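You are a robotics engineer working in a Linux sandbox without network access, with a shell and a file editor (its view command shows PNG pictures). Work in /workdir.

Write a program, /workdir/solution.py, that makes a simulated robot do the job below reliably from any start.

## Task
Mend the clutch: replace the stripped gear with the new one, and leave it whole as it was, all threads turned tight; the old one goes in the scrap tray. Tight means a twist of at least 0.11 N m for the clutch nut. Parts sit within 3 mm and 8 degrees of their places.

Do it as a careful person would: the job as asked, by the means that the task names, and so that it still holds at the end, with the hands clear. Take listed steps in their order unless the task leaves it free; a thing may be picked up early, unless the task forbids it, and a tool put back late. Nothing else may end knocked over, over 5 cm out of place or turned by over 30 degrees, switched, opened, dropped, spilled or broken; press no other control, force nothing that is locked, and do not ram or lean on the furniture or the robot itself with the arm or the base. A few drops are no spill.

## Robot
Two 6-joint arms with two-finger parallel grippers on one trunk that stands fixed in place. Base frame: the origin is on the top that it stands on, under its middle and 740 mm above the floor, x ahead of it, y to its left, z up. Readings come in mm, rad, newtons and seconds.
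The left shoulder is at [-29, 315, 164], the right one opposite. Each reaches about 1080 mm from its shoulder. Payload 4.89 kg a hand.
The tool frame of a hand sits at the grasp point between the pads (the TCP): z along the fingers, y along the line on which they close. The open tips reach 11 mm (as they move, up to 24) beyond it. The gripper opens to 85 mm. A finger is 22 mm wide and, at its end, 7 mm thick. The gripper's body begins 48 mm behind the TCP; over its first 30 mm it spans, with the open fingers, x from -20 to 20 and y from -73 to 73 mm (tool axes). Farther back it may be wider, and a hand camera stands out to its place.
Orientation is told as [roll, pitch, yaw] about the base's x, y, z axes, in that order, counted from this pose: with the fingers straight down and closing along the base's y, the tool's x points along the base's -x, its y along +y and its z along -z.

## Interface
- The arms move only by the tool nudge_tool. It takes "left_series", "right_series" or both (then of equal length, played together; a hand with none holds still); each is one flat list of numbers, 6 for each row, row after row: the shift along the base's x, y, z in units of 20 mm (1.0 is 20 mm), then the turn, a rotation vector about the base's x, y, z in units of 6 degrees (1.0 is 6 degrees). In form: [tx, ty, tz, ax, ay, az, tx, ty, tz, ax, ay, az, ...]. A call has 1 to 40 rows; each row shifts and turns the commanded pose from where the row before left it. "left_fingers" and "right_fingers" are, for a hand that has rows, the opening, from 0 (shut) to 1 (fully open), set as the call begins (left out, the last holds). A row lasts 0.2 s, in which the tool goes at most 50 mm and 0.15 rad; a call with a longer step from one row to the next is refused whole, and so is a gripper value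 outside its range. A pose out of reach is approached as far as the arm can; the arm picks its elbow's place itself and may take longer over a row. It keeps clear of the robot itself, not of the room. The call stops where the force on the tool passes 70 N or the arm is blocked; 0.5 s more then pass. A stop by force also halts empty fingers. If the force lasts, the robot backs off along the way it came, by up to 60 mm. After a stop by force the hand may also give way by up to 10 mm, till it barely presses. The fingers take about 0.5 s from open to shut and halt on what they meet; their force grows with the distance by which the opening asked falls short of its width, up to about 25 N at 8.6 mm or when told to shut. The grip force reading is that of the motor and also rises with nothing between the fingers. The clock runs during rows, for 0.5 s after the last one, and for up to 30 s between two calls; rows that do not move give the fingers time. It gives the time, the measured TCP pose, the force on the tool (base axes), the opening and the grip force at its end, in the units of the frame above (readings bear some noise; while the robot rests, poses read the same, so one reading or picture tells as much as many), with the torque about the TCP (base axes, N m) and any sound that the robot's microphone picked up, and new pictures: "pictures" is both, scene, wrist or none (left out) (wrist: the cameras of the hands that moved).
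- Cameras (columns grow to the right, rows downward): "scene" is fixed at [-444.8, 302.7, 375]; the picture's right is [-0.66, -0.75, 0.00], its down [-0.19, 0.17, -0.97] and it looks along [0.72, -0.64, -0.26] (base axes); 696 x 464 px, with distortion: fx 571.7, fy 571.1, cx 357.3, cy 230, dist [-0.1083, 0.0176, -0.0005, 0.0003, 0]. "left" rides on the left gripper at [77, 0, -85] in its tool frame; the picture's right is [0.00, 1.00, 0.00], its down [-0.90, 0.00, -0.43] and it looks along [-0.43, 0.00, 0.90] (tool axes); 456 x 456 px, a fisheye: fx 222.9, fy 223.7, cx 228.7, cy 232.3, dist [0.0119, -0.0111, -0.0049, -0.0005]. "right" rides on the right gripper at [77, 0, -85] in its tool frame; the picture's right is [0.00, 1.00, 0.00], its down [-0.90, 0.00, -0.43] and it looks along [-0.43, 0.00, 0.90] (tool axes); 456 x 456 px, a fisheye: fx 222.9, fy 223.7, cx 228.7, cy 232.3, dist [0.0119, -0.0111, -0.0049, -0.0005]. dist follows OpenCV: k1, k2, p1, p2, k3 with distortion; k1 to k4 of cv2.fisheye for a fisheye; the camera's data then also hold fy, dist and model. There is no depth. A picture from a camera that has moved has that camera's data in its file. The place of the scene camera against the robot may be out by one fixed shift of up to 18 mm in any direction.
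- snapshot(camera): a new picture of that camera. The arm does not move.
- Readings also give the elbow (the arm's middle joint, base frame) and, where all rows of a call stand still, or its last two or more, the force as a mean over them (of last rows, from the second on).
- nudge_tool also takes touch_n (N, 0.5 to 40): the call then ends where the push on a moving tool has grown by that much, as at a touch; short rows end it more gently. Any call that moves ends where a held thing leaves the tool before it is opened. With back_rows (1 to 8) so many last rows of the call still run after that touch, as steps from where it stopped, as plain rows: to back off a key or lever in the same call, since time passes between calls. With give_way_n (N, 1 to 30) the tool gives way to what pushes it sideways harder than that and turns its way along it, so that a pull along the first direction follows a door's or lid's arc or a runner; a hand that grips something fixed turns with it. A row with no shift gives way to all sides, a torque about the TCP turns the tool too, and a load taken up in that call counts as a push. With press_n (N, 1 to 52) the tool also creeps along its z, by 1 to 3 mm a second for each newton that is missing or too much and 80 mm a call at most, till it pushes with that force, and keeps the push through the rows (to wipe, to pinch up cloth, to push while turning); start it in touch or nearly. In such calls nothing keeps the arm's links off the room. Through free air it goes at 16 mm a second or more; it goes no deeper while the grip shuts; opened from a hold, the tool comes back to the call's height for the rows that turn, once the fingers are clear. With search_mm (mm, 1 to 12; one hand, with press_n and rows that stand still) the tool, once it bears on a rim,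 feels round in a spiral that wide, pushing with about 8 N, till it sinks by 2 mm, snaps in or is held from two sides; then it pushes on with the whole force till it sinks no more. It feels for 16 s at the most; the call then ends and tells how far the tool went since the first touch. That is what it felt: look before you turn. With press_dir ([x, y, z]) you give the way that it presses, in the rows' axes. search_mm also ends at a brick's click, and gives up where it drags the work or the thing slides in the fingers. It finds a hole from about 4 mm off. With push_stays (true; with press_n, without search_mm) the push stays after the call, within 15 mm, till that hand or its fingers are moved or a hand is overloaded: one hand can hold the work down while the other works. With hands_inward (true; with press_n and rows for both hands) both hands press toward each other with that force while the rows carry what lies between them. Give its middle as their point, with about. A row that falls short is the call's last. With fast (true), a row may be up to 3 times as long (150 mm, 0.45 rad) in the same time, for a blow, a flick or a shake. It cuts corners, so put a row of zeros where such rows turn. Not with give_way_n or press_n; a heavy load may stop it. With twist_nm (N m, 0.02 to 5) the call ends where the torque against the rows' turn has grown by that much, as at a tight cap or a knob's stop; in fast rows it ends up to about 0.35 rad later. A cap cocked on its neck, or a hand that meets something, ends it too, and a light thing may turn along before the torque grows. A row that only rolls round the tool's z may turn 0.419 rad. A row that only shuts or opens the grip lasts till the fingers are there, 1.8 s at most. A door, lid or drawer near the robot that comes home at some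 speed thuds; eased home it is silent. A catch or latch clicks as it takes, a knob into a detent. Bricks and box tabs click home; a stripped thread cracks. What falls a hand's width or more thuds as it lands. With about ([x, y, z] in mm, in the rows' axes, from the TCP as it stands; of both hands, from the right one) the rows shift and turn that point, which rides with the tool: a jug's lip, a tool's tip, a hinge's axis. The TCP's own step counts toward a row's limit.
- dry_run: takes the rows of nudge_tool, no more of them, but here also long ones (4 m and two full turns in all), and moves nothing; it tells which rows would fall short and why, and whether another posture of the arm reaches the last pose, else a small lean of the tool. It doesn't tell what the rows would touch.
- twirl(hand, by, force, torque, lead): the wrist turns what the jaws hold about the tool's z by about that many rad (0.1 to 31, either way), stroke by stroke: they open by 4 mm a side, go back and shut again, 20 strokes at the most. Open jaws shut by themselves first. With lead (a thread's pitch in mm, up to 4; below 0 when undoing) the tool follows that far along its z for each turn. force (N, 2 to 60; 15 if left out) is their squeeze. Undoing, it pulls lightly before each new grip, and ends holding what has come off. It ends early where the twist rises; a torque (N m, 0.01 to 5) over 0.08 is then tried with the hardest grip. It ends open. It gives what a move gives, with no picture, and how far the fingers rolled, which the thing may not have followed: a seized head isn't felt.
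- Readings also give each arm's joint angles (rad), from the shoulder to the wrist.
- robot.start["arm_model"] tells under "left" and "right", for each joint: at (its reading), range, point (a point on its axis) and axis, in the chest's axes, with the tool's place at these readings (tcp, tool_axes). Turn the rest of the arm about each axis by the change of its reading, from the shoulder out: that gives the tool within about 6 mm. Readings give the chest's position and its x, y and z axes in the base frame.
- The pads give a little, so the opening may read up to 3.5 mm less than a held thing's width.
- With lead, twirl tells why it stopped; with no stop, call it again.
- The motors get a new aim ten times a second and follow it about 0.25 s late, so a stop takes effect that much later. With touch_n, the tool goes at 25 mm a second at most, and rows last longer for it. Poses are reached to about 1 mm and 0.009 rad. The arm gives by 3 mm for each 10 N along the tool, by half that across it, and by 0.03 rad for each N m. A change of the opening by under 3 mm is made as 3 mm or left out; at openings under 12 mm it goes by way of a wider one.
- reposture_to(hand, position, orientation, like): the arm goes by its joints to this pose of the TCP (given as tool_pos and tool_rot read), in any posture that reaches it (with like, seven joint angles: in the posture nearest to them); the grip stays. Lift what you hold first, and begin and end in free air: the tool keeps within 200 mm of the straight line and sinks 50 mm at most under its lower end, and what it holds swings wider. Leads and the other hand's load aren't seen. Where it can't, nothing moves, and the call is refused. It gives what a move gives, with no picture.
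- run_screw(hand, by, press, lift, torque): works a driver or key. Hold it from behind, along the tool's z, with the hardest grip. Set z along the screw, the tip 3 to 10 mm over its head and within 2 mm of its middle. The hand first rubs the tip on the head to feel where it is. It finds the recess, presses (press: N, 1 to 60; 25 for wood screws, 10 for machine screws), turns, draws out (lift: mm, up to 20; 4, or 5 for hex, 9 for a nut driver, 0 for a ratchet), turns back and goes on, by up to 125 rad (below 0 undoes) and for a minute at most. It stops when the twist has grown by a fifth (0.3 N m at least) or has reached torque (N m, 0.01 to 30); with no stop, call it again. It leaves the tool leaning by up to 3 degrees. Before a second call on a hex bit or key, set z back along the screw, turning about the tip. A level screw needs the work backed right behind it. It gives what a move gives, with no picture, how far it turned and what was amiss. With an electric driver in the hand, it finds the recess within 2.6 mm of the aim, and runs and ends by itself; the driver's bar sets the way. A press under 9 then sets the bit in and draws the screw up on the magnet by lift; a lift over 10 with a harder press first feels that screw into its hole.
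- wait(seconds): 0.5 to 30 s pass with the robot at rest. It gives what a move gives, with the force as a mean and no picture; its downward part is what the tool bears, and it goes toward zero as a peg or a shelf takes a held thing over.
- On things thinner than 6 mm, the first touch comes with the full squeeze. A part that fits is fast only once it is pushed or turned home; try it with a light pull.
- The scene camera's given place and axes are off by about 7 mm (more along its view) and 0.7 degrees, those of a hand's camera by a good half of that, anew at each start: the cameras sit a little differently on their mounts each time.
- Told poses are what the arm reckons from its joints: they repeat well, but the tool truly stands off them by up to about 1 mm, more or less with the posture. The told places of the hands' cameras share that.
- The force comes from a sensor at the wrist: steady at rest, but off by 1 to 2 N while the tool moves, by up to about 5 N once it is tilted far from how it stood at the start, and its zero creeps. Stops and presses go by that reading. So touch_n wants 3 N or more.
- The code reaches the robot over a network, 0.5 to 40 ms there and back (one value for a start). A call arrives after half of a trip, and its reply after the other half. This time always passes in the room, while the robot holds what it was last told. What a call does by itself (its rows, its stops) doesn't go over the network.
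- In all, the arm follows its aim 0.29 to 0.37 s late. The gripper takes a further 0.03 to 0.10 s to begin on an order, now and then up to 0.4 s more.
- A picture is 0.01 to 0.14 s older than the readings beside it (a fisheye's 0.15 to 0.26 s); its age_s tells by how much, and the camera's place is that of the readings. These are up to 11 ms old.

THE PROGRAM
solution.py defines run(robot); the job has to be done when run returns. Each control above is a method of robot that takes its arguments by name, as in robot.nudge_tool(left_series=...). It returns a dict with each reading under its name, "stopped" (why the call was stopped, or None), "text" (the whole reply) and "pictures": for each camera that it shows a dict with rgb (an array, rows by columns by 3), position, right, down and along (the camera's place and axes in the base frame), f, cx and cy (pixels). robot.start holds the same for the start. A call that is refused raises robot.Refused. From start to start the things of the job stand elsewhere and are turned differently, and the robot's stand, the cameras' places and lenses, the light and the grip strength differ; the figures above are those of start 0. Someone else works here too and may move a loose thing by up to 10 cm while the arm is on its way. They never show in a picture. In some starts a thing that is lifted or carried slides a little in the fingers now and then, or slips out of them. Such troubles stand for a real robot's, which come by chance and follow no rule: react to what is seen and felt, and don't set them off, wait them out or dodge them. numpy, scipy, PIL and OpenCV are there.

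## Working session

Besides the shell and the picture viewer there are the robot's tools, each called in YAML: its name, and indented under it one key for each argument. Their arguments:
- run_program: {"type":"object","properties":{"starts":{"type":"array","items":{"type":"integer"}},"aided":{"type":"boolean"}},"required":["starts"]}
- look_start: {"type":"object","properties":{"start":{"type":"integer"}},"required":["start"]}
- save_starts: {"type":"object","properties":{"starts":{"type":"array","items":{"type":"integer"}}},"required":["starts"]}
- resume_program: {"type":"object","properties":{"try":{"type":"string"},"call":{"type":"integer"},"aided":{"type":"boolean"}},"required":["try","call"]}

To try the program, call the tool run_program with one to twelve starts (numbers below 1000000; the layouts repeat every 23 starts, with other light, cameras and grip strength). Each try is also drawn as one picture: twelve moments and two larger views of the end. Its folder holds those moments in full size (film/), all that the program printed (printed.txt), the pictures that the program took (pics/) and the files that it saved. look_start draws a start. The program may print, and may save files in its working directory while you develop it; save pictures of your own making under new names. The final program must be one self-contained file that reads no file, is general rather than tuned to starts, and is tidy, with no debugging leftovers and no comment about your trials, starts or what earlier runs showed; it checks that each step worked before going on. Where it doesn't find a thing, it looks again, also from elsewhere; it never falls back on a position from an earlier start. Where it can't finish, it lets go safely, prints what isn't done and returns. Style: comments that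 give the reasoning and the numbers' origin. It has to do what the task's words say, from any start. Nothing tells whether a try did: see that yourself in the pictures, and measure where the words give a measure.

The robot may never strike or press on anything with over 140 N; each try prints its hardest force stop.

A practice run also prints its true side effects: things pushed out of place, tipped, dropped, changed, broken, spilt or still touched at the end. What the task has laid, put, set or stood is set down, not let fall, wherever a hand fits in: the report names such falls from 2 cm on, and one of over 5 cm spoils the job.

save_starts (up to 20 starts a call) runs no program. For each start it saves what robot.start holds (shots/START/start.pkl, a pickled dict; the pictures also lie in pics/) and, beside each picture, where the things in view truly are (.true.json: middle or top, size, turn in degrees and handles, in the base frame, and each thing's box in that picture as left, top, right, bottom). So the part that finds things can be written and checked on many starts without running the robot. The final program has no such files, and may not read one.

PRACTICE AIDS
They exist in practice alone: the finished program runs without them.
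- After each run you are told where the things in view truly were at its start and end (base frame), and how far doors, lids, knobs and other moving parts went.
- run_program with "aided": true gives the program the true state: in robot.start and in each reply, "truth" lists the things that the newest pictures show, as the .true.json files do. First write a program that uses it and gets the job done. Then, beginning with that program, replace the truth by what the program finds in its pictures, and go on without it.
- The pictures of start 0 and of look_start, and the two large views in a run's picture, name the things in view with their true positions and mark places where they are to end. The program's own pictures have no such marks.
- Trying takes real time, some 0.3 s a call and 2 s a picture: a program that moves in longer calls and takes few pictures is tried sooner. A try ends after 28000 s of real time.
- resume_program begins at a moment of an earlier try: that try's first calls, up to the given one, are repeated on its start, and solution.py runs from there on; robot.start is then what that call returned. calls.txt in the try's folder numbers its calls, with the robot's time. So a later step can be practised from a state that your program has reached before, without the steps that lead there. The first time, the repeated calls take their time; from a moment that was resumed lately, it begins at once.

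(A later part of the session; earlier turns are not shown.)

```bash
cd /workdir && cat src/d_job.py
```

```text
# ---------------------------------------------------------------------------------------------
# The job
# ---------------------------------------------------------------------------------------------

ATTEMPTS = 8
SPARE = 14.0           # the fingers open by this much more than a part is wide: 7 mm a side
# From the first of these the camera has the whole mat in view; the others see behind things.
SURVEY_POSES = [(200, -180, CLEAR_Z, 0, 0), (150, -180, CLEAR_Z, -90, 0), (170, -300, 300, -180, 0),
                (220, -80, 220, 0, 0), (230, -300, 220, 0, 0), (120, -200, 220, 0, 0), (110, -180, 220, -200, 0)]
PITCHES = (0.0, -8.0, 8.0, -16.0, 16.0, -24.0, 24.0)   # leaning, the hand reaches places beside the robot
MOST_LEAN = 70.0       # with the fingertips on the mat, the gripper's body is then 10 mm over it
ROBOT_POSTS = [(0.0, 0.0, 60.0, 100.0), (60.0, -420.0, 100.0, 100.0)]   # the mast and the right arm's base
# The unit lies loose, and turns on the mat under 0.0054 N m for each newton that bears on it. Shut
# fingertips that press on the nut hold it still, and slip at about 0.0047 N m for each newton:
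# with this press at 0.23 N m, which is twice the twist asked for and does the thread no harm.
NUT_PRESS = 48.0
TIGHT = 0.16           # N m; the 0.11 asked for, and the noise of the reading under that press
FREE_TURNS = 6.3       # the thread has a pitch of 1 mm, and takes the nut for 5.5 mm


def yaws_near(yaw, spacing=20):
    """All usable yaws, the nearest to the given one first."""
    return sorted(np.arange(YAW_MIN, YAW_MAX + 1, spacing), key=lambda other: abs(other - yaw))


class Job:
    def __init__(self, robot):
        self.robot = robot
        self.hand = Hand(robot)
        self.eye = Eye()
        self.nut, self.spring, self.plate, self.old_gear, self.new_gear = self.parts = make_parts()
        self.unit = None       # x and y of the shaft, and the bearing of the motor from it
        self.home = None       # the same, for where the unit belongs
        self.tray = None       # x, y and yaw
        self.stand = []        # the new gear's stand, as upright cylinders
        self.overview = None
        self.carried = None    # the part that should be in the hand
        self.held = None       # the middle of its underside, in the tool frame
        self.nut_top = None    # TCP height at which the shut fingers touch the tight nut
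        self.turns = 0.0       # how far the nut is undone

    # ----- knowing where things are -----

    def view(self):
        return self.eye.view(self.hand.picture())

    def stack(self):
        return [part for part in self.parts if part.on_shaft]

    def look_at(self, xy, yaws, z=TRAVEL_Z, back=40.0):
        """View a place from close by. With the hand 40 mm beyond it, a held part does not hide it."""
        poses = [[*(xy[:2] + beyond * unit_vector(yaw)), height, yaw, 0.0]
                 for height in (z, z + 70) for yaw in yaws for beyond in (back, back - 40, back + 40)]
        self.hand.travel(poses)
        return self.view()

    def survey(self, *finders):
        """Look from above, and from elsewhere if need be, until each finder has found its thing."""
        for pose in SURVEY_POSES:
            way = self.hand.way_to(pose)
            if way is None:
                continue
            self.hand.go(*way)
            view = self.view()
            if pose == SURVEY_POSES[0] or self.overview is None:
                self.overview, self.eye.far_edge = view, view.far_edge()
            finders = [finder for finder in finders if not finder(view)]
            if not finders:
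                return True
        return False

    def spot_unit(self, view, near=None):
        found = self.eye.find_unit(view, self.stack(), near)
        if found is None:
            return False
        # The work itself shifts the unit by a few millimetres between looks; more is someone else's doing.
        if self.home is None or distance(found, self.unit) > 25:
            self.home = found.copy()
        self.unit = found
        return True

    def spot_tray(self, view):
        found = self.eye.find_tray(view)
        self.tray = self.tray if found is None else found
        return found is not None

    def in_tray(self, xy, margin=0.0):
        return self.tray is not None and np.abs(turned(xy - self.tray[:2], -self.tray[2])).max() < 46 - margin

    def spot_part(self, view, part, near=None):
        posts = np.array(ROBOT_POSTS + self.unit_posts() + self.part_posts(but=part))

        def free(place):
            return (np.all(np.linalg.norm(posts[:, :2] - place[:2], axis=1) > posts[:, 2])
                    and not view.hidden(at_height(place[None, :2], part.z + part.height), posts)[0])

        found = self.eye.find_part(view, part, near, free)
        if found is None:
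            return False
        on_stand = part is self.new_gear and self.eye.on_stand(view, found)
        z = STAND_SEAT if on_stand else TRAY_FLOOR if self.in_tray(found) else 0.0
        # At another height than was thought, the same sight line meets it elsewhere.
        part.xy = found + (view.place[:2] - found) * (z - part.z) / (view.place[2] - part.z - part.height)
        part.z = z
        if on_stand:
            self.stand = [(*part.xy, radius, top) for radius, top in STAND_POSTS]
        return True

    def find_things(self, *parts):
        finders = [lambda view, part=part: self.unit is not None and self.spot_part(view, part) for part in parts]
        if not self.survey(self.spot_unit, self.spot_tray, *finders):
            names = [part.name for part in parts] + ["drive unit", "scrap tray"]
            raise Trouble("one of these is not to be found: " + ", ".join(names))

    def look_at_unit(self, yaws):
        """Measure the unit from close by, until two looks agree: someone may just be moving it."""
        for _ in range(ATTEMPTS):
            before = self.unit
            view = self.look_at(before, yaws)
            if not self.spot_unit(view, before):
                self.find_things()
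            elif distance(self.unit, before) < 4:
                return view
        raise Trouble("the drive unit cannot be measured")

    def calibrate(self):
        """The camera sits up to a centimetre off its given place. Views from all sides tell how."""
        views, places = [], []
        for yaw, z, back in ((60, 220, 40), (-30, TRAVEL_Z, 40), (-30, TRAVEL_Z, -20), (-120, 220, 80),
                             (-120, TRAVEL_Z, 40), (-210, TRAVEL_Z, 40), (-210, TRAVEL_Z, -20)):
            view = self.look_at(self.unit, yaws_near(yaw)[:5], z, back)
            place = self.eye.find_unit(view, self.stack(), self.unit)
            if place is not None:
                views.append(view)
                places.append(place)
        unit = self.eye.calibrate(views, places, self.stack()) if len(views) >= 5 else None
        if unit is None:
            raise Retry("the views of the drive unit do not agree")
        self.unit, self.home = unit, unit.copy()
        self.find_things(self.new_gear)

    def unit_posts(self, place=None):
        place = self.unit if place is None else place
        return [(*(place[:2] + along * unit_vector(place[2])), radius, top) for along, radius, top in UNIT_POSTS]

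    def part_posts(self, but=None):
        return [(*part.xy, part.radius, part.z + part.height)
                for part in self.parts if part.xy is not None and part is not but]

    def other_posts(self, but=None):
        """What stands on the mat besides the unit, as upright cylinders (x, y, radius, top)."""
        rim = np.vstack([edge.points for edge in TRAY_EDGES])[::4]
        posts = [(*point, 3.0, TRAY_RIM) for point in turned(rim, self.tray[2]) + self.tray[:2]]
        return posts + self.stand + self.part_posts(but)

    def clearance(self, pose, opening, posts):
        """Least gap, up to 5 mm, between the hand and the leaflet or upright cylinders."""
        points = hand_points(opening) @ attitude(*pose[3:]).T + pose[:3]
        # A part that lies on the leaflet's line shows that the leaflet is farther back there. Its
        # place is known to 10 mm only, so from 10 mm behind to 10 mm before it count as 0 to 5.
        farther = max(15 - self.eye.before_leaflet(pose), 0.0)
        gap = min(5.0, 2.5 + (self.eye.before_leaflet(points, points[:, 2]).min() + farther) / 4)
        for x, y, radius, top in posts:
            low = points[points[:, 2] < top + gap]
            gap = np.maximum(np.hypot(low[:, 0] - x, low[:, 1] - y) - radius, low[:, 2] - top).min(initial=gap)
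        return gap

    # ----- poses for gripping -----

    def grip_pose(self, part, xy, z, yaw, pitch=0.0):
        """The pose in which the fingers hold a part whose underside is at z."""
        dip = 11 * abs(np.sin(np.radians(pitch)))   # a leaning finger's corner is lower than its middle
        tips = max(z + part.tips, 1.5) + dip
        return np.array([*([*xy[:2], tips] - tip_reach(part.width) * attitude(yaw, pitch)[:, 2]), yaw, pitch])

    def shaft_yaws(self, part):
        """Yaws for work on the shaft. Fingers round a gear have to keep away from the pinion."""
        if not part.is_gear:
            return yaws_near(self.hand.pose[3])
        yaws = [wrap(self.unit[2] + half + off, YAW_MIN) for off in (0, 15, -15, 30, -30) for half in (0, 180)]
        return [yaw for yaw in yaws if yaw <= YAW_MAX]

    def table_poses(self, part, xy, z, pitches):
        """Grip poses for a part off the unit: upright ones with room to spare and little turning first."""
        posts = np.array(self.unit_posts() + self.other_posts(but=part))
        for pitch in pitches:
            # A hand that leans far over must not lean toward the leaflet.
            yaws = [yaw for yaw in yaws_near(self.hand.pose[3], 15) if pitch < 30 or abs(yaw) >= 80]
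            poses = [self.grip_pose(part, xy, z, yaw, pitch) for yaw in yaws]
            gaps = [self.clearance(pose, part.width + SPARE, posts) for pose in poses]
            yield from (poses[i] for i in np.argsort(np.negative(gaps), kind="stable") if gaps[i] > 0)

    # ----- taking parts -----

    def close_on(self, part, pose):
        """Sink round a part with open fingers and grip it. Tells the force reading with empty fingers."""
        hand = self.hand
        if hand.feel_down(pose[2], step=4.0):
            raise Retry(f"the fingers met something on their way to the {part.name}")
        empty = hand.weigh()
        # 9 mm short of the width is the full squeeze. Should the part slip out, the 6 mm shaft stays free.
        hand.fingers(max(part.width - 9, 7.5))
        if abs(hand.width - part.width) > 2:
            part.on_shaft = part.on_shaft and not part.lost
            raise Retry(f"the fingers did not find the {part.name}")
        hand.held_width = hand.width
        return empty

    def in_hand(self, xy, z):
        """A gripped part's point in the tool frame. Closing fingers centre the part between them."""
        return self.hand.axes.T @ (np.array([*xy[:2], z]) - self.hand.position) * (1, 0, 1)

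    def note_grip(self, part, underside):
        self.held = underside
        self.carried, part.on_shaft, part.lost, part.xy = part, False, False, None

    def take_from_shaft(self, part):
        hand = self.hand
        z = NUT_FREE if part is self.nut else part.seat
        self.look_at_unit(self.shaft_yaws(part))
        pose = hand.first_way(self.grip_pose(part, self.unit, z, yaw) for yaw in self.shaft_yaws(part))[-1]
        hand.go(raised(pose, TRAVEL_Z - pose[2]), raised(pose, 20), opening=part.width + SPARE)
        empty = self.close_on(part, pose)
        # The parts weigh next to nothing and the unit 4.5 N, so a short lift tells if it hangs on.
        hand.go(raised(pose, 3), step=2.0)
        if hand.weigh() - empty > 2.5:
            hand.go(pose, step=2.0)
            if part is self.nut:
                self.turns -= 1.0
            raise Retry(f"the {part.name} still holds on to the shaft")
        self.note_grip(part, self.in_hand(self.unit, z + 3))
        hand.rise(hand.aim[2] + SHAFT_TOP + 4 - z, step=5.0)   # slowly: the bore has little play

    def measure_from_aside(self, part, blind_yaw):
        for turn in (180, 90, -90):
            view = self.look_at(part.xy, yaws_near(wrap(blind_yaw + turn, YAW_MIN)), back=-30.0)
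            if self.spot_part(view, part, part.xy):
                return

    def take_from_table(self, part):
        """Hover 45 mm over a part, where the camera sees it between the fingers, measure it and grip it."""
        hand, hidden = self.hand, False
        for _ in range(ATTEMPTS):
            hovers = (raised(pose, 45) for pose in self.table_poses(part, part.xy, part.z, PITCHES))
            hover = hand.travel(hovers, lambda pose: [raised(pose, -45)], opening=part.width + SPARE)
            before = part.xy
            if not (hidden or self.spot_part(self.view(), part, before)):
                self.find_things(part)
                # If it is still there, the mast or the unit was in the camera's way.
                hidden = distance(part.xy, before) < 10
                if hidden:
                    self.measure_from_aside(part, hover[3])
            elif distance(part.xy, before) < 4:
                pose = self.grip_pose(part, part.xy, part.z, *hover[3:])
                hand.go(raised(pose, 25))
                self.close_on(part, pose)
                self.note_grip(part, self.in_hand(part.xy, part.z))
                hand.rise(hand.aim[2] + 15, step=5.0)
                return
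        raise Trouble(f"the {part.name} cannot be measured")

    def locate(self, part):
        if part.xy is None:
            part.z = 0.0
            self.find_things(part)

    def fetch(self, part):
        if part.on_shaft:
            self.take_from_shaft(part)
            return
        self.locate(part)
        if part.tilts:
            self.stand_up(part)
        self.take_from_table(part)

    # ----- putting parts down -----

    def held_pose(self, xy, z, yaw, pitch=0.0):
        """The pose that brings the held part's underside to the given place."""
        return np.array([*([*xy[:2], z] - attitude(yaw, pitch) @ self.held), yaw, pitch])

    def release(self, part, room):
        # Opened a little at first, the pads guide a part that has crept up between them.
        self.hand.fingers(self.hand.width + 3.5)
        self.hand.fingers(part.width + room)
        self.carried = None

    def way_down(self, xy, z, poses):
        hovers = (self.held_pose(xy, z + 25, *pose[3:]) for pose in poses)
        return self.hand.first_way(hovers, lambda pose: [raised(pose, -27)])

    def set_down(self, part, xy, z, way, room=10.0):
        hand, hover = self.hand, way[-1]
        hand.go(*way)
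        # A part that has slid in the fingers touches a little sooner, or the fingertips touch first.
        if hand.feel_down(hover[2] - 15, step=3.0) or not hand.feel_down(hover[2] - 32 - part.tips):
< truncated lines 299-385 >
... 10.0)
                part.on_shaft = True
                hand.rise(TRAVEL_Z, step=15.0)
                return
            hand.rise(TRAVEL_Z, step=5.0)
        raise Retry(f"the {part.name} did not go down the shaft")

    def take_off(self, part):
        """Bring a part from the shaft to the mat, or the stripped gear to the tray."""
        if part is self.nut and part.on_shaft:
            self.run_nut(FREE_TURNS)
        if not part.on_shaft:
            self.locate(part)
        if part.on_shaft or part is self.old_gear and not self.in_tray(part.xy, part.radius - 3):
            self.fetch(part)
            (self.scrap if part is self.old_gear else self.lay_aside)(part)

    def put_on(self, part):
        self.fetch(part)
        self.mount(part)

    # ----- a part that has tipped over -----

    def posture(self, part):
        """Look at a part from all sides. Tells by how much it is tilted, and toward which bearing."""
        for attempt in range(3):
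            yaws = sorted(np.array([40, -80, -200]) + 20 * attempt, key=lambda yaw: abs(yaw - self.hand.pose[3]))
            views = [self.look_at(part.xy, yaws_near(yaw), back=-30.0) for yaw in yaws]
            foot = at_height(part.xy[None], 0.0)
            found = self.eye.posture([view for view in views if not view.hidden(foot, self.unit_posts())[0]], part)
            if found:
                part.xy = found[0]
                return found[1:]
            self.find_things(part)
        return 0, 0.0   # hemmed in, it shows no clean outline; the look before the grip has to tell

    def stand_up(self, part):
        for _ in range(ATTEMPTS):
            tilt, bearing = self.posture(part)
            if tilt == 0:
                return
            self.tip_back(part, tilt, bearing)
        raise Trouble(f"the {part.name} does not stay upright")

    def tip_back(self, part, tilt, bearing):
        """Grip a part across its axis, lean the hand over by up to 80 degrees, and set it down again.

        From the last few degrees it settles by itself. Upside down, it takes two such turns.
        """
        hand = self.hand
        posts = self.unit_posts() + self.other_posts(but=part)
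        yaws = yaws_near(hand.pose[3]) if tilt == 180 else [wrap(bearing + 180, YAW_MIN)]
        grips = [(yaw, pitch, min(tilt, MOST_LEAN - pitch)) for pitch in (-8.0, 0.0) for yaw in yaws]
        # Where none of these can be had, the part is first carried to an open place as it lies.
        grips += [(wrap(bearing + half + off, YAW_MIN), pitch, 0.0)
                  for pitch in PITCHES[:3] for off in (0, 20, -20) for half in (0, 180)]
        for (yaw, pitch, lean), room in product(grips, (SPARE, SPARE / 2)):
            # Before and after the turn, the lower corner of the 22 mm fingers is to be 1 mm over the mat.
            angles = np.radians([pitch, pitch + lean])
            heights = np.array([-part.hull(now, 0.0)[:, 2].min() for now in (tilt, tilt - lean)]) + (0.0, lean / 40)
            over_tips = heights - 1 - 11 * np.abs(np.sin(angles))
            across, depth = np.linalg.pinv(np.c_[np.sin(angles), np.cos(angles)]) @ over_tips
            middle = np.array([across, 0.0, tip_reach(part.width) - depth])
            pose = np.array([*([*part.xy, part.z + heights[0]] - attitude(yaw, pitch) @ middle), yaw, pitch])
            fits = yaw <= YAW_MAX and self.clearance(pose, part.width + room, posts) > 0
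            way = fits and hand.way_to(raised(pose, 25), [pose])
            if way:
                hand.go(*way, opening=part.width + room)
                self.close_on(part, pose)
                self.note_grip(part, middle - heights[1] * attitude(yaw, pitch + lean)[2])
                self.lay_aside(part, pitch + lean)
                return
        raise Trouble(f"the {part.name} lies where the fingers cannot stand it up")

    # ----- the nut -----

    def free_yaws(self, xy):
        """The longest run of yaws through which the hand can turn the nut at a place."""
        # A press of 48 N sets the aim 15 mm under the height at which the fingers meet the nut.
        usable = [yaw for yaw in yaws_near(YAW_MIN) if self.hand.way_to([*xy[:2], 112.0, yaw, 0.0])]
        run = max(np.split(usable, np.flatnonzero(np.diff(usable) > 20) + 1), key=len)
        if len(run) < 6:
            raise Retry("the hand has no room to turn the nut")
        return run[0] + 5, run[-1] - 5

    def touch_nut(self, yaw):
        """Set the shut fingers on top of the nut and tell the height of the TCP."""
        hand = self.hand
        self.look_at_unit(yaws_near(yaw))
        over = np.array([*self.unit[:2], 140.0, yaw, 0.0])
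        hand.travel([raised(over, TRAVEL_Z - over[2])], opening=0)
        hand.settle(over, within=0.7)
        if not hand.feel_down(124.0):   # the tight nut's top is at 105, and the tips reach 24 beyond the TCP
            self.nut.lost = True
            raise Retry("the nut is not under the fingers")
        return hand.position[2]

    def press_on_nut(self):
        hand = self.hand
        hand.play(STILL * 4, press_n=NUT_PRESS, push_stays=True)
        # The arm gives sideways by 1.5 mm for each 10 N; yielding that much leaves a straight push.
        hand.play([[*(0.15 * hand.force[:2]), 0, 0, 0, 0]] + STILL * 2, press_n=NUT_PRESS, push_stays=True)

    def twist_nut(self, degrees, count):
        """Turn the pressing fingertips on in small steps, and tell the mean twist against them."""
        twists = []
        for _ in range(count):
            self.hand.play(roll_rows(degrees, 3.0), press_n=NUT_PRESS, push_stays=True)
            twists.append(-np.sign(degrees) * self.hand.twist)
        return np.mean(twists)

    def loosen_nut(self):
        hand = self.hand
        top = self.touch_nut(self.free_yaws(self.unit)[0])
        self.nut_top = top - self.turns
        self.press_on_nut()
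        hand.play(roll_rows(50.0, 10.0), press_n=NUT_PRESS, push_stays=True)
        if self.twist_nut(5.0, 2) > 0.12:   # half of the twist at which the tips slip on a fast nut
            raise Retry("the nut does not come loose")
        self.turns += 60 / 360
        hand.rise(TRAVEL_Z)

    def run_nut(self, turns):
        """Run the loose nut, stroke by stroke, until it is undone by so many turns."""
        if abs(turns - self.turns) < 0.05:
            return
        hand = self.hand
        low, high = self.free_yaws(self.unit)
        start, way = (low, 1) if turns > self.turns else (high, -1)
        self.look_at_unit(yaws_near(start))
        hand.travel([[*self.unit[:2], TRAVEL_Z, start, 0.0]], opening=self.nut.width + 12)
        while way * (turns - self.turns) > 0.05:
            if abs(start - hand.pose[3]) > 10:
                hand.play(roll_rows(start - hand.pose[3]))
            # The pads take the knurled rim, which rises by 1 mm with each turn.
            hand.go([*self.unit[:2], 121.0 + min(self.turns, 5.5), start, 0.0], step=10.0)
            hand.fingers(0)
            if abs(hand.width - self.nut.width) > 3:
                self.nut.lost = True
                raise Retry("the fingers did not find the nut")
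            # The light press keeps the unit from turning along, and the nut on its thread.
            sweep = way * min(high - low, 360 * abs(turns - self.turns))
            hand.play(STILL * 2 + roll_rows(sweep), press_n=7.0)
            self.turns += sweep / 360
            self.unit = np.append(hand.position[:2], self.unit[2])
            hand.fingers(self.nut.width + 12)
        hand.rise(TRAVEL_Z)

    def tighten_nut(self):
        """Run the nut down to near its seat, by its height, and turn it home under the fingertips."""
        hand, nut = self.hand, self.nut
        # Had it missed the shaft after all, the nut would now lie on the mat.
        if nut.lost and nut.on_shaft:
            nut.on_shaft = not self.survey(lambda view: self.spot_part(view, nut))
        if not nut.on_shaft:
            self.turns = FREE_TURNS
            self.put_on(nut)
        for _ in range(ATTEMPTS):
            # Gripped strokes would spin the whole unit once the nut seats, so they stop a turn short.
            if self.turns > 1.3:
                self.run_nut(0.9)
            low, high = self.free_yaws(self.unit)
            self.turns = self.touch_nut(high) - self.nut_top
            if self.turns <= 1.3:
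                self.press_on_nut()
                while hand.pose[3] > low + 35:
                    hand.play(roll_rows(low + 25 - hand.pose[3], 10.0),
                              press_n=NUT_PRESS, push_stays=True, twist_nm=0.12)
                    if self.twist_nut(-5.0, 4) > TIGHT:
                        hand.rise(TRAVEL_Z)
                        return
                self.turns = 0.0
            hand.rise(TRAVEL_Z)
        raise Trouble("the nut does not get tight")

    # ----- the unit as a whole -----

    def carry_unit(self, goal):
        """Lift the unit by its tight nut, just clear of the mat, and set it down at the goal."""
        hand = self.hand
        move = np.array([*(goal - self.unit)[:2], 0.0, wrap(goal[2] - self.unit[2]), 0.0])
        yaws = [yaw for yaw in yaws_near(hand.pose[3], 30) if YAW_MIN <= yaw + move[3] <= YAW_MAX]
        hovers = (raised(self.grip_pose(self.nut, self.unit, self.nut.seat, yaw, pitch), 25)
                  for pitch in PITCHES for yaw in yaws)
        # At the very edge of its reach the arm stops short, so it has to reach a little past the goal.
        hover = hand.travel(hovers, lambda pose: [raised(pose, -27), raised(pose + 1.25 * move, -30)],
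                            opening=self.nut.width + SPARE)
        pose = raised(hover, -25)
        self.close_on(self.nut, pose)
        try:
            hand.go(raised(pose, 7), step=4.0)
            for share in (1.0, 0.5, 0.0):   # it is let go only where the mat is felt to take its weight
                hand.go(raised(pose + share * move, 7), step=4.0)
                if hand.feel_down(pose[2] - 5):
                    break
        finally:   # should it slip out, the move ends there
            self.unit = self.unit + [*(hand.position - pose[:3])[:2], hand.pose[3] - pose[3]]
        hand.fingers(self.nut.width + SPARE)
        hand.rise(TRAVEL_Z, step=15.0)
        self.look_at_unit(yaws_near(hand.pose[3]))
        if distance(self.unit, goal) > 10:
            raise Retry("the drive unit did not get to its place")

    def workable(self, xy, margin):
        """Whether upright fingers get down to the gear all round a place, whichever way they face."""
        return all(self.hand.way_to([*(xy + margin * unit_vector(bearing)), 78.0, yaw, 0.0])
                   for bearing, yaw in ((0, 60), (90, -30), (180, -120), (270, -210)))

    def make_room(self):
        """Close behind the mast or beside the right arm, the arm cannot stand upright over the unit."""
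        self.look_at_unit(yaws_near(self.hand.pose[3]))
        if self.workable(self.unit[:2], 8.0):
            return
        others = np.array(self.other_posts() + ROBOT_POSTS)
        for reach in (25, 40, 60, 80, 110):
            for bearing in range(0, 360, 30):
                shift = np.append(reach * unit_vector(bearing), 0.0)
                posts = np.vstack([self.unit_posts(self.unit + share * shift) for share in (0.5, 1.0)])
                gaps = np.linalg.norm(posts[:, None, :2] - others[:, :2], axis=2) - posts[:, 2:3] - others[:, 2]
                goal = self.unit + shift
                if gaps.min() > 0 and goal[0] > 0 and self.workable(goal[:2], 16.0):
                    self.carry_unit(goal)
                    return
        raise Trouble("the hand has no room to work on the drive unit")

    def put_unit_back(self):
        """Carry it back if it is off by more than about 40 percent of the 5 cm and 30 degrees allowed."""
        self.look_at_unit(yaws_near(self.hand.pose[3]))
        if distance(self.unit, self.home) > 18 or abs(wrap(self.unit[2] - self.home[2])) > 14:
            self.carry_unit(self.home)

    # ----- the whole -----

    def check_scrap(self):
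        self.hand.fingers(85)
        self.find_things(self.old_gear)
        if not self.in_tray(self.old_gear.xy, self.old_gear.radius - 3):
            self.take_off(self.old_gear)
            raise Retry("the stripped gear was not in the tray")

    def recover(self):
        """Get the hand empty and free, and find out anew where the unit and the tray are."""
        hand, part = self.hand, self.carried
        if part and hand.held_width:
            hand.rise(TRAVEL_Z, step=5.0)
            self.lay_aside(part)
        else:
            if part:   # it has slipped out; over the shaft it has most likely slid back down
                self.carried, part.lost, part.on_shaft = None, True, distance(hand.position, self.unit) < 6
            hand.fingers(hand.width + 10)
            hand.rise(TRAVEL_Z, step=15.0)
        self.find_things()

    def persist(self, step, *arguments):
        for attempt in range(ATTEMPTS):
            try:
                if attempt:
                    self.recover()
                return step(*arguments)
            except Retry as why:
                print(f"{why}; trying again")
        raise Trouble("trying again did not help")

    def let_go(self):
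        hand = self.hand
        if self.carried and hand.held_width:
            try:
                hand.rise(TRAVEL_Z, step=5.0)
                self.lay_aside(self.carried)
            except Trouble:
                hand.feel_down(20.0, step=3.0)
        hand.fingers(hand.width + 10)
        hand.rise(CLEAR_Z, step=15.0)

    def begin(self):
        self.hand.rise(CLEAR_Z)
        self.find_things(self.new_gear)

    def steps(self):
        return [("move the right arm aside", park_right_arm, self.robot), ("find the things", self.begin),
                ("check the camera", self.calibrate), ("make room", self.make_room),
                ("loosen the nut", self.loosen_nut),
                *((f"take off the {part.name}", self.take_off, part)
                  for part in (self.nut, self.spring, self.plate, self.old_gear)),
                *((f"put on the {part.name}", self.put_on, part)
                  for part in (self.new_gear, self.plate, self.spring, self.nut)),
                ("tighten the nut", self.tighten_nut), ("put the unit back", self.put_unit_back),
                ("see that the stripped gear is in the tray", self.check_scrap)]


def run(robot):
    job = Job(robot)
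    steps = job.steps()
    try:
        while steps:
            job.persist(*steps[0][1:])
            steps.pop(0)
        print("The clutch is mended.")
    except Exception as why:   # whatever went wrong, the hand must not stay gripping or pressing
        print(f"Stopped: {why}. Not done: {'; '.join(step[0] for step in steps)}.")
        try:
            job.let_go()
        except (Trouble, robot.Refused) as why:
            print(f"The hand could not get clear: {why}.")
```

```bash
cd /workdir && cat src/c_eye.py; cat src/z_debug.py; cat mv.sh; ls runs | tail -20; ls shots
```

```text
# ---------------------------------------------------------------------------------------------
# The things, as measured in pictures and by touch
# ---------------------------------------------------------------------------------------------

DIRECTIONS = unit_vector(np.arange(0, 360, 10)).T
SHAFT_TOP = 101.0
NUT_FREE = 97.5          # underside of the nut when it rests on the start of the thread
TRAY_FLOOR, TRAY_RIM = 4.0, 22.0
STAND_PLATE, STAND_SEAT = 6.0, 13.0
STAND_POSTS = [(45, STAND_PLATE), (12, 20)]   # radius and top of its plate and of its peg
# The unit as upright cylinders: distance from the shaft toward the motor, radius and top.
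UNIT_POSTS = [(-30, 27, 60), (-10, 24, 56), (32, 22, 68), (0, 26, 70), (0, 12, 112)]


@dataclass
class Edge:
    """An upright wall from low to top, in its thing's frame, at which a colour layer changes.

    Seen from above, a wall that faces the camera ends at its foot, and any other at its top.
    Along the normal the layer falls (sign 1) or rises (-1).
    """
    layer: str
    points: np.ndarray
    normals: np.ndarray
    low: float
    top: float
    sign: int = 1


def arc(layer, radius, low, top, sign=1, centre=0.0, span=(0, 360)):
    count = max(int(np.radians(span[1] - span[0]) * radius / 2), 24)
    normals = unit_vector(span[0] + (np.arange(count) + 0.5) / count * (span[1] - span[0])).T
    return Edge(layer, radius * normals + (centre, 0.0), normals, low, top, sign)


def side(layer, bearing, offset, span, low, top):
    along = np.arange(span[0], span[1] + 0.1, 2.0)[:, None] * unit_vector(bearing + 90)
    normals = np.tile(unit_vector(bearing), (len(along), 1))
    return Edge(layer, offset * normals + along, normals, low, top)


# The unit is found by what is fixed to it: the ends of the blue housing and of the red motor plate.
UNIT_EDGES = [arc("blue", 25.6, 0, 51, centre=-29.5, span=(80, 280)),
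              arc("red", 19.5, 50.5, 53.5, centre=31.9, span=(-90, 90)),
              side("red", 90, 19.5, (-32, -18), 50.5, 53.5), side("red", -90, 19.5, (18, 32), 50.5, 53.5)]
TRAY_EDGES = [side("green", bearing, 48.5, (-40, 40), 0, TRAY_RIM) for bearing in (0, 90, 180, 270)]


@dataclass(eq=False)
class Part:
    name: str
    width: float     # where it is gripped
    radius: float
    height: float
    tips: float      # height of the gripping fingertips over its underside
    seat: float      # height of its underside when it is in place
    edges: list
    rims: tuple = ()     # radius and height of each rim, for a part that can land other than upright
    tilts: tuple = ()    # at which it can then rest
    on_shaft: bool = True
    lost: bool = False   # it got away from the fingers, so on_shaft is only a guess
    xy: np.ndarray = None   # where it lies when it is off the shaft, if that is known
    z: float = 0.0
    regrips: int = 0

    @property
    def is_gear(self):
        return self.name.endswith("gear")

    def hull(self, tilt, bearing):
        """Points round the rims, from the part's middle, with its top tilted toward a bearing."""
        points = np.vstack([at_height(radius * DIRECTIONS, z - self.height / 2) for radius, z in self.rims])
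        return Rotation.from_euler("yz", [tilt, bearing], degrees=True).apply(points)


def make_parts():
    # The first edge is the one to measure by. The plate is as grey as the mat, and teeth blur a
    # gear's outline, so these go by their dark bores.
    return (Part("clutch nut", 21.5, 11, 13, 2.5, 92, [arc("red", 10.6, 5, 13)],
                 rims=((5.3, 0), (10.7, 5.4), (10.7, 13)), tilts=(0, 45, 90, 180)),
            Part("clutch spring", 11, 5.5, 14, 2.5, 78, [arc("yellow", 5.3, 0, 14)],
                 rims=((5.3, 0), (5.3, 14)), tilts=(0, 90)),
            Part("pressure plate", 16, 18, 13, 5.5, 65, [arc("least", 3.1, 13, 13, sign=-1)]),
            Part("stripped gear", 49, 24.5, 7, 0.5, 58, [arc("dark", 24.2, 0, 7)]),
            Part("new gear", 49, 24.5, 7, 0.0, 58, [arc("least", 3.1, 7, 7, sign=-1), arc("least", 24.8, 3, 7)],
                 on_shaft=False, z=STAND_SEAT))


# ---------------------------------------------------------------------------------------------
# Seeing
# ---------------------------------------------------------------------------------------------

TABLE_AREA = (-60.0, 340.0, -490.0, 120.0)   # from the table's rear edge to the leaflet
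MAT_GRID = np.stack(np.meshgrid(np.arange(0, 331, 10.0), np.arange(-400, 1, 10.0)), -1).reshape(-1, 2)
# Hue and its allowance once the mat is made neutral; the light shifts it by about 5 degrees.
HUES = {"red": (-10, 14), "yellow": (44, 13), "green": (137, 25), "blue": (206, 20), "orange": (14, 10)}
MOUNT_SPREAD = np.array([4.0, 4.0, 8.0, 0.4, 0.4, 0.4])   # the stated errors of a hand's camera, mm and degrees
ROBUST = {"loss": "soft_l1", "f_scale": 0.4}   # misses of over 0.4 mm, or half a pixel, count less


def at_height(xy, z):
    return np.concatenate([xy, np.broadcast_to(z, xy.shape[:-1])[..., None]], -1)


def turned(xy, yaw):
    return xy @ np.array([unit_vector(yaw), unit_vector(yaw + 90)])


@dataclass
class Trace:
    """Where the visible points of a thing's edges were found in a picture."""
    points: np.ndarray     # in the thing's frame, as are the normals
    normals: np.ndarray
    heights: np.ndarray
    rays: np.ndarray       # in the camera's axes, so that they hold when its mount is corrected
    clear: np.ndarray      # whether the layer changes there as it should
    signs: np.ndarray
    numbers: np.ndarray    # of the edges


class View:
    """A picture of the hand's camera, split into colour layers."""

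    def __init__(self, picture, mount):
        self.picture = picture
        self.remount(mount)
        rgb = cv2.GaussianBlur(picture["rgb"].astype(np.float32), (0, 0), 0.7)
        # The mat serves as a grey card. The fingers fill the picture from row 260 on.
        pixels = self.project(at_height(MAT_GRID, 0.0))
        seen = pixels[self.inside(pixels) & (pixels[:, 1] < 260)].astype(int)
        card = rgb[seen[:, 1], seen[:, 0]] if len(seen) > 30 else rgb[100:260, 100:360].reshape(-1, 3)
        rgb /= np.maximum(np.median(card, axis=0), 10.0)
        most, least = rgb.max(axis=2), rgb.min(axis=2)
        colour = (most - least) / (most + 0.15)   # the addend keeps noise in the dark from counting
        hue = cv2.cvtColor(rgb, cv2.COLOR_RGB2HSV)[..., 0]
        self.layers = {name: colour * np.clip((width - np.abs(wrap(hue - middle))) / 4, 0, 1)
                       for name, (middle, width) in HUES.items()}
        self.layers.update(least=least, dark=np.clip(0.8 - most, 0, 0.45), colour=colour)

    def remount(self, mount):
        """Correct the camera's given place by a shift and a turn, both in its own axes."""
        axes = np.array([self.picture[name] for name in ("right", "down", "along")], float)
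        self.place = self.picture["position"] + mount[:3] @ axes
        self.axes = Rotation.from_rotvec(mount[3:], degrees=True).as_matrix() @ axes

    def project(self, points):
        """OpenCV's fisheye model. Its polynomial turns back past the picture's rim, at 1.3 rad."""
        lens = self.picture
        local = (points - self.place) @ self.axes.T
        aside = np.hypot(local[..., 0], local[..., 1]) + 1e-9
        angle = np.minimum(np.arctan2(aside, local[..., 2]), 1.3)
        scale = angle * np.polyval([*lens["dist"][::-1], 1.0], angle ** 2) / aside
        return local[..., :2] * scale[..., None] * (lens["f"], lens["fy"]) + (lens["cx"], lens["cy"])

    def inside(self, pixels):
        """The lens lights a circle of about 1.1 widths across, cut off at the picture's sides."""
        size = self.picture["rgb"].shape[0]
        offset = pixels - size / 2
        return (np.abs(offset).max(axis=-1) < size / 2 - 2) & (np.linalg.norm(offset, axis=-1) < 0.52 * size)

    def sample(self, layer, points):
        pixels = self.project(points)
        return ndimage.map_coordinates(self.layers[layer], [pixels[..., 1], pixels[..., 0]], order=1)

    def pixel_size(self, xy, z):
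        return np.linalg.norm(self.place - [*xy[:2], z]) / self.picture["f"]

    def hidden(self, points, discs):
        """Which points lie behind level discs, each given as (x, y, radius, z)."""
        hidden = ~self.inside(self.project(points))
        for x, y, radius, z in discs:
            share = (z - points[:, 2:]) / (self.place[2] - points[:, 2:])
            passing = points + share * (self.place - points)
            hidden |= (share[:, 0] > 0) & (np.linalg.norm(passing[:, :2] - (x, y), axis=1) < radius + 1.5)
        return hidden

    def candidates(self, edges, z, area, yaws, count):
        """The places (x, y, yaw) at which the edges match the picture best, to about 1.5 mm."""
        step = 1.5
        half = int(max(np.linalg.norm(edge.points, axis=1).max() for edge in edges) / step) + 4
        xs, ys = (np.arange(low - half * step, high + half * step, step) for low, high in (area[:2], area[2:]))
        grid = np.stack(np.meshgrid(xs, ys, indexing="ij"), -1)
        plans = [self.sample(edge.layer, at_height(grid, z + edge.top)) for edge in edges]
        scores = np.zeros((len(yaws), *grid.shape[:2]), np.float32)
        for score, yaw in zip(scores, yaws):
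            for edge, plan in zip(edges, plans):
                kernel = np.zeros((2 * half + 1,) * 2, np.float32)
                for k in (-2, -1, 1, 2):
                    cells = np.rint(turned(edge.points / step + k * edge.normals, yaw)).astype(int) + half
                    np.add.at(kernel, tuple(cells.T), -np.sign(k) * edge.sign)
                score += cv2.filter2D(plan, -1, kernel)
        scores, grid = scores[:, half:-half, half:-half], grid[half:-half, half:-half]
        best = scores.max(axis=0)
        peaks = np.argwhere((best == ndimage.maximum_filter(best, 9)) & (best > 0))
        peaks = sorted(peaks, key=lambda peak: -best[tuple(peak)])[:count]
        return [np.array([*grid[i, j], yaws[scores[:, i, j].argmax()]]) for i, j in peaks]

    def trace(self, edges, place, z, reach, discs=()):
        """Find each point of the edges where its layer is steepest, up to reach to either side."""
        steps = np.arange(-reach - 2, reach + 2.1, 0.25)   # with 2 mm, or 8 steps, to spare at each end
        columns = []
        for number, edge in enumerate(edges):
            points, normals = turned(edge.points, place[2]) + place[:2], turned(edge.normals, place[2])
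            facing = np.sum((self.place[:2] - points) * normals, axis=1) > 0
            heights = z + np.where(facing, edge.low, edge.top)
            probes = at_height(points[:, None] + steps[:, None] * normals[:, None], heights[:, None])
            profiles = edge.sign * self.sample(edge.layer, probes)
            slopes = -ndimage.gaussian_filter1d(profiles, 2.5, order=1, axis=1)
            every, best = np.arange(len(points)), slopes[:, 8:-8].argmax(axis=1) + 8
            before, peak, after = (slopes[every, best + k] for k in (-1, 0, 1))
            # A parabola through three steps places the peak between them.
            shifts = steps[best] + 0.125 * np.clip((after - before) / (2 * peak - before - after + 1e-9), -1, 1)
            rays = (at_height(points + shifts[:, None] * normals, heights) - self.place) @ self.axes.T
            clear = profiles[every, best - 8] - profiles[every, best + 8] > 0.07   # above the grain
            visible = ~self.hidden(at_height(points, heights), discs)
            columns.append([column[visible] for column in (edge.points, edge.normals, heights, rays, clear,
                                                           every * 0 + edge.sign, every * 0 + number)])
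        return Trace(*map(np.concatenate, zip(*columns)))

    def misses(self, trace, place, swell):
        """How far outside its edge each traced point lies. Blur lets bright things swell a little."""
        rays = trace.rays @ self.axes
        met = self.place[:2] + rays[:, :2] * ((trace.heights - self.place[2]) / rays[:, 2])[:, None]
        local = turned(met - place[:2], -place[2])
        return np.sum((local - trace.points) * trace.normals, axis=1) - swell * trace.signs

    def fit(self, edges, place, z, discs=lambda place: ()):
        """Draw a place to the edges in the picture. Gives the new place and the swell."""
        values = np.append(place, 0.0)
        for reach in (5.0, 4.0, 3.0):
            trace = self.trace(edges, values[:3], z, reach + abs(values[3]), discs(values))
            if trace.clear.sum() < 8:
                break
            yaw = values[2]

            def misses(values):
                # The two weak terms hold the yaw of a round thing, and the swell of a half hidden one.
                return [*self.misses(trace, values[:3], values[3])[trace.clear],
                        0.3 * (values[2] - yaw), 0.5 * values[3]]

            values = optimize.least_squares(misses, values, xtol=1e-5, **ROBUST).x
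        return values[:3], values[3]

    def match(self, edges, place, swell, z, within, discs=()):
        """The share of the edges' points that are found where they belong. No edge may be missing wholly."""
        trace = self.trace(edges, place, z, 3 * within + abs(swell), discs)
        if len(trace.points) < 0.5 * sum(len(edge.points) for edge in edges):
            return 0.0
        good = trace.clear & (np.abs(self.misses(trace, place, swell)) < within)
        shares = [good[trace.numbers == n].mean() for n in set(trace.numbers) if np.sum(trace.numbers == n) > 10]
        return float(min(good.mean(), min(shares, default=0.0) + 0.25))

    def ring(self, layer, xy, radius, z=0.0):
        return self.sample(layer, at_height(xy[:2] + radius * DIRECTIONS, z))

    def flatten(self, points, z):
        """Where the sight lines through points meet a level plane."""
        return self.place[:2] + (points - self.place)[:, :2] * (self.place[2] - z) / (self.place[2] - points[:, 2:])

    def outline(self, layer, xy, z):
        """How far the patch of a colour at a place reaches in each direction, on a level plane."""
        grid = xy + np.stack(np.meshgrid(*[np.arange(-40, 40.1, 0.4)] * 2), -1)
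        colour, least = (self.sample(name, at_height(grid, z)) for name in (layer, "least"))
        core = (colour > 0.25) & (np.linalg.norm(grid - xy, axis=-1) < 25)
        if not core.any():
            return None
        # Lit or shaded, a coloured part is much darker than the mat in its weakest channel.
        dark = least < (np.median(least[core]) + np.median(least)) / 2
        patches, _ = ndimage.label(ndimage.binary_dilation(colour > 0.25, iterations=4) & dark)
        if not patches[core].any():
            return None
        return (grid[patches == np.bincount(patches[core])[1:].argmax() + 1] @ DIRECTIONS.T).max(axis=0)

    def far_edge(self):
        """The line x = offset + slope * y along which the mat gives way to the lighter leaflet or table."""
        xs, slopes, ys = np.arange(170, 345, 2.0), np.arange(-0.24, 0.241, 0.01), np.arange(-380, 1, 5.0)
        lines = np.stack(np.broadcast_arrays(xs[:, None, None] + slopes[:, None] * (ys - ys.mean()), ys), -1)
        near, far = (self.sample("least", at_height(lines + (aside, 0), 0.0)) for aside in (-5, 5))
        # The clip keeps short, strong edges, such as the tray's, from outweighing a long one.
        scores = np.clip(far - near, -0.2, 0.2).mean(axis=-1)
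        i, j = np.unravel_index(scores.argmax(), scores.shape)
        return xs[i] - slopes[j] * ys.mean(), slopes[j]

    def room(self, points):
        """Each point's distance from anything but bare mat, which is plain and of the grey card's shade."""
        step = 2.0
        xs, ys = np.arange(*TABLE_AREA[:2], step), np.arange(*TABLE_AREA[2:], step)
        plan = at_height(np.stack(np.meshgrid(xs, ys, indexing="ij"), -1), 0.0)
        least = self.sample("least", plan)
        busy = ((self.sample("colour", plan) > 0.25) | (least < 0.45) | (least > 1.45)
                | (ndimage.gaussian_gradient_magnitude(least, 1.5) > 0.025))
        cells = (points - (xs[0], ys[0])) / step
        return step * ndimage.map_coordinates(ndimage.distance_transform_edt(~busy), cells.T, order=0)


class Eye:
    """Finds the things in views, and knows how the camera truly sits on the hand."""

    def __init__(self):
        self.mount = np.zeros(6)
        self.calibrated = False
        self.far_edge = None
        self.sightings = []

    def view(self, picture):
        return View(picture, self.mount)

    def before_leaflet(self, xy, z=0.0):
        """How far points lie before the leaflet. It leans back by 36 degrees, and is taken to have no ends."""
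        offset, slope = self.far_edge
        return offset + slope * xy[..., 1] + 0.72 * z - xy[..., 0]

    def find(self, view, edges, z, yaws, near=None, rough=False,
             discs=lambda place: (), allowed=lambda place: True):
        """Places (x, y, yaw) that look like a thing, the best first: within 25 mm of near, or anywhere."""
        area = TABLE_AREA if near is None else (near[0] - 25, near[0] + 25, near[1] - 25, near[1] + 25)
        size = max(np.linalg.norm(edge.points, axis=1).max() for edge in edges)
        # Until the mount is known, sizes in the picture may be off by a twelfth.
        slack = size * (0.08 if rough or not self.calibrated else 0.04)
        finds = []
        for start in list(filter(allowed, view.candidates(edges, z, area, yaws, 60)))[:6]:
            place, swell = view.fit(edges, start, z, discs)
            pixel = view.pixel_size(place, z + edges[0].top)
            share = view.match(edges, place, swell, z, max(1.2 * pixel, 0.7 * slack), discs(place))
            if share > 0.65 and abs(swell) < pixel + slack and allowed(place):
                finds.append((share, place))
            if share > 0.9 and finds and self.before_leaflet(place) > 0:
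                break
        return [place for _, place in sorted(finds, key=lambda find: -min(find[0], 0.9))]

    @staticmethod
    def stack_discs(unit, stack):
        """What stands on the shaft and may hide the unit's edges."""
        discs = [(*unit[:2], 18.0, 58.0)]
        for part in stack:
            discs += [(*unit[:2], part.radius, part.seat + share * part.height) for share in (0.0, 0.7, 1.4)]
        return discs

    def find_unit(self, view, stack, near=None):
        places = self.find(view, UNIT_EDGES, 0.0, np.arange(-180, 180, 8.0), near,
                           discs=lambda place: self.stack_discs(place, stack))
        return next(iter(places), None)

    def find_tray(self, view):
        return next(iter(self.find(view, TRAY_EDGES, 0.0, np.arange(0, 90, 6.0), rough=True)), None)

    @staticmethod
    def on_stand(view, xy):
        return np.mean(view.ring("orange", xy, 30.0, STAND_PLATE) > 0.3) > 0.4

    @staticmethod
    def like_plate(view, xy, z):
        """Any dark spot looks like the plate's bore, but only the bore has a plain hub and a rim all round."""
        bore = np.percentile(view.ring("least", xy, 5.8, z + 13), 10) - view.ring("least", xy, 1.0, z + 13).min()
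        across = [view.ring("least", xy, radius, z + 3) for radius in range(16, 21)]
        rim = np.percentile(np.abs(np.diff(across, axis=0)).sum(axis=0), 25)
        grey = np.mean(view.ring("colour", xy, 14, z + 3) < 0.25) > 0.8
        # These limits are half of the contrasts that the plate keeps when it is seen from afar.
        return grey and bore > 0.08 and rim > 0.03 and bore * rim > 0.008

    def confirmed(self, view, part, xy):
        """The leaflet shows all the parts as well, but higher up, so two sight lines disagree on a print."""
        self.sightings.append((part, view.place, xy))
        return any(other is part and distance(camera, view.place) > 70 and distance(place, xy) < 3.5
                   for other, camera, place in self.sightings)

    def find_part(self, view, part, near=None, allowed=lambda place: True):
        def plausible(place):
            return allowed(place) and (part.name != "pressure plate" or self.like_plate(view, place, part.z))

        for place in self.find(view, part.edges, part.z, [0.0], near, allowed=plausible):
            exact = view.fit(part.edges[:1], place, part.z)[0]
            xy = (exact if distance(exact, place) < 3 else place)[:2]
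            expected = near is not None and distance(xy, near) < 6
            if self.before_leaflet(xy) > 0 or expected or self.on_stand(view, xy) or self.confirmed(view, part, xy):
                return xy
        return None

    @staticmethod
    def posture(views, part):
        """The place, tilt and bearing in which a part best gives its outlines in views from several sides."""
        level = part.z + part.height / 2
        outlines = [(view, view.outline(part.edges[0].layer, part.xy, level)) for view in views]
        outlines = [pair for pair in outlines if pair[1] is not None]
        if len(outlines) < 2:
            return None

        def misses(values, tilt):
            x, y, bearing, swell = values
            hull = part.hull(tilt, bearing)
            hull += (x, y, part.z - hull[:, 2].min())
            return np.concatenate([(view.flatten(hull, level) @ DIRECTIONS.T).max(axis=0) + swell - outline
                                   for view, outline in outlines] + [[2 * swell]])

        fits = [(optimize.least_squares(misses, [*part.xy, bearing, 0.0], args=(tilt,), x_scale=[1, 1, 10, 1],
                                        max_nfev=15, **ROBUST), tilt)
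                for tilt in part.tilts for bearing in range(0, 360, 60 if tilt % 180 else 360)]
        fit, tilt = min(fits, key=lambda pair: pair[0].cost * (1.3 if pair[1] else 1.0))   # in doubt, upright
        return (fit.x[:2], tilt, fit.x[2]) if np.mean(np.abs(fit.fun)) < 0.7 else None   # within a pixel

    def held_shift(self, view, part, underside, yaw):
        """How far a held part seems to lie ahead of its place, or None if it is not seen there.

        The camera looks at it aslant, so a slide along the fingers shows as such a shift too.
        """
        edge = part.edges[0]
        if edge.sign > 0:   # the pads hide the flanks of an outline
            free = np.abs(edge.normals[:, 1]) < 0.8
            edge = replace(edge, points=edge.points[free], normals=edge.normals[free])
        place, swell = view.fit([edge], np.append(underside[:2], yaw), underside[2])
        # In the shade of the fingers, a part's colour fades up to 3 mm inside its outline.
        if not -3.3 < swell < 2.0 or view.match([edge], place, swell, underside[2], 1.5) < 0.5:
            return None
        return float((place[:2] - underside[:2]) @ unit_vector(yaw))

    def calibrate(self, views, places, stack):
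        """Find the mount with which views from all sides agree on the unit, and tell its place."""
        values = np.array([*self.mount, *places[-1], 0.0])

        def misses(values, traces):
            for view in views:
                view.remount(values[:6])
            seen = [view.misses(trace, values[6:9], values[9])[trace.clear] for view, trace in zip(views, traces)]
            return np.concatenate([values[:6] / MOUNT_SPREAD, *seen])

        for reach in (6.0, 3.0, 2.0):
            traces = [view.trace(UNIT_EDGES, place, 0.0, reach, self.stack_discs(place, stack))
                      for view, place in zip(views, places)]
            values = optimize.least_squares(misses, values, args=(traces,), x_scale="jac", **ROBUST).x
            misses(values, traces)
            places = [values[6:9]] * len(views)
        unit, discs = places[0], self.stack_discs(places[0], stack)
        if min(view.match(UNIT_EDGES, unit, values[9], 0.0, 1.0, discs) for view in views) < 0.65:
            return None
        self.mount, self.calibrated = values[:6], True
        return unit


# ---- development only ----
import sys, time
_play = Hand.play
_seen = {}
LOG = open('log.txt', 'w')
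def _dbg_play(self, rows, opening=None, picture=False, **o):
    f = sys._getframe(1); names = []
    while f and len(names) < 4:
        names.append(f.f_code.co_name); f = f.f_back
    try:
        return _play(self, rows, opening, picture, **o)
    finally:
        l = self.reply
        extra = [x for x in l['text'].split('\n') if not x.startswith(('time_s', 'left_', 'right_', 'chest', 'left joints', 'right joints'))]
        print(l['time_s'], '<'.join(names), len(rows), opening, o or '', 'pos', l['left_tool_pos'], 'aim', np.round(self.pose, 1).tolist(), 'F', np.round(self.force, 1).tolist(), 'Tz', self.twist, 'w', self.width, l['left_grasp_force'], [x[:110] for x in extra] or '', file=LOG)
        for t in l.get('truth', []):
            if 'centre' not in t or 'plug' in t['name']: continue
            c = np.array(t['centre']); rel = self.axes.T @ (c - self.position)
            old = _seen.get(t['name'])
            if old is not None:
                still = np.linalg.norm(c - old[0]) < 2.6 and abs(t['tilt'] - old[2]) < 3 and (t['name'] not in ('drive unit', 'leaflet') or abs(wrap(t['yaw'] - old[3])) < 3)
                rides = np.linalg.norm(rel - old[1]) < 1.8 and abs(t['tilt'] - old[2]) < 3 and t['name'] != 'drive unit'
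                if not still and not rides:
                    print('      MOVED', t['name'], old[0].tolist(), '->', c.tolist(), 'rel', np.round(old[1], 1).tolist(), '->', np.round(rel, 1).tolist(), 'tilt', old[2], t['tilt'], 'yaw', old[3], t['yaw'], file=LOG)
            _seen[t['name']] = (c, rel, t['tilt'], t['yaw'])
        LOG.flush()
Hand.play = _dbg_play
import pickle
_n = [0]
_view = Job.view
def _dbg_view(self):
    w = _view(self); h = self.hand; _n[0] += 1
    f = sys._getframe(1)
    who = f.f_back.f_code.co_name if f.f_code.co_name == 'look_at' else f.f_code.co_name
    pickle.dump(dict(pic=w.picture, p=h.position, R=h.axes, width=h.width, held=h.held_width, who=who, t=h.reply['time_s'], mount=self.eye.mount,
                     truth={t['name']: t for t in h.reply.get('truth', []) if 'centre' in t}), open(f'view{_n[0]:03d}.pkl', 'wb'))
    print('   view', _n[0], who, file=LOG)
    return w
Job.view = _dbg_view
def _trace(cls, name):
    fn = getattr(cls, name)
    def wrapped(self, *a, **k):
        r = fn(self, *a, **k)
        names = [x.name for x in a if isinstance(x, Part)]
        print('   =', name, *names, None if r is None else np.round(r, 2).tolist(), *([np.round(self.mount, 1).tolist()] if name == 'calibrate' else []), file=LOG)
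        return r
    setattr(cls, name, wrapped)
for _k in ('find_unit', 'find_tray', 'find_part', 'held_shift', 'calibrate'): _trace(Eye, _k)
_trace(View, 'far_edge')
for _k in ('touch_nut', 'twist_nut'): _trace(Job, _k)
_posture = Job.posture
def _dbg_posture(self, part):
    r = _posture(self, part); print('   = posture', part.name, np.round(part.xy, 1), np.round(r), str(getattr(Eye, 'debug', '')).replace('np.float64', ''), file=LOG); return r
Job.posture = _dbg_posture
_print = print
def print(*a, **k):
    _print(*a, **k)
    if 'file' not in k: _print('PRINT', *a, file=LOG); LOG.flush()
_run = run
def run(robot):
    t0 = time.time()
    _run(robot)
    print('END', {k[:8]: (v[0].tolist(), v[2]) for k, v in _seen.items()}, file=LOG)
#!/bin/bash
for d in "$@"; do echo "== $d"; awk '/MOVED|PRINT/{ if ($0 ~ /PRINT (real|The clutch is)/) next; if (prev ~ /run_nut|press_on_nut|twist_nut|tighten_nut<p|loosen_nut<p/ && $0 ~ /MOVED/) next; if (shown!=NRp) {split(prev,a," "); print "  @" NRp, a[1], a[2]; shown=NRp}; gsub(/\.0/,""); print substr($0,1,170); next} !/^   (=|view)/{prev=$0; NRp=NR}' $d/log.txt | head -${N:-14}; done
033_start63
033_start64
033_start65
033_start66
033_start67
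033_start68
033_start69
034_start55
035_start70
035_start71
035_start72
035_start73
035_start74
035_start75
035_start76
035_start77
035_start78
035_start79
035_start80
035_start81
0
1
10
11
12
13
14
15
16
17
18
19
2
20
21
22
23
24
25
3
30
33
4
5
53
56
6
7
76
79
8
9
```

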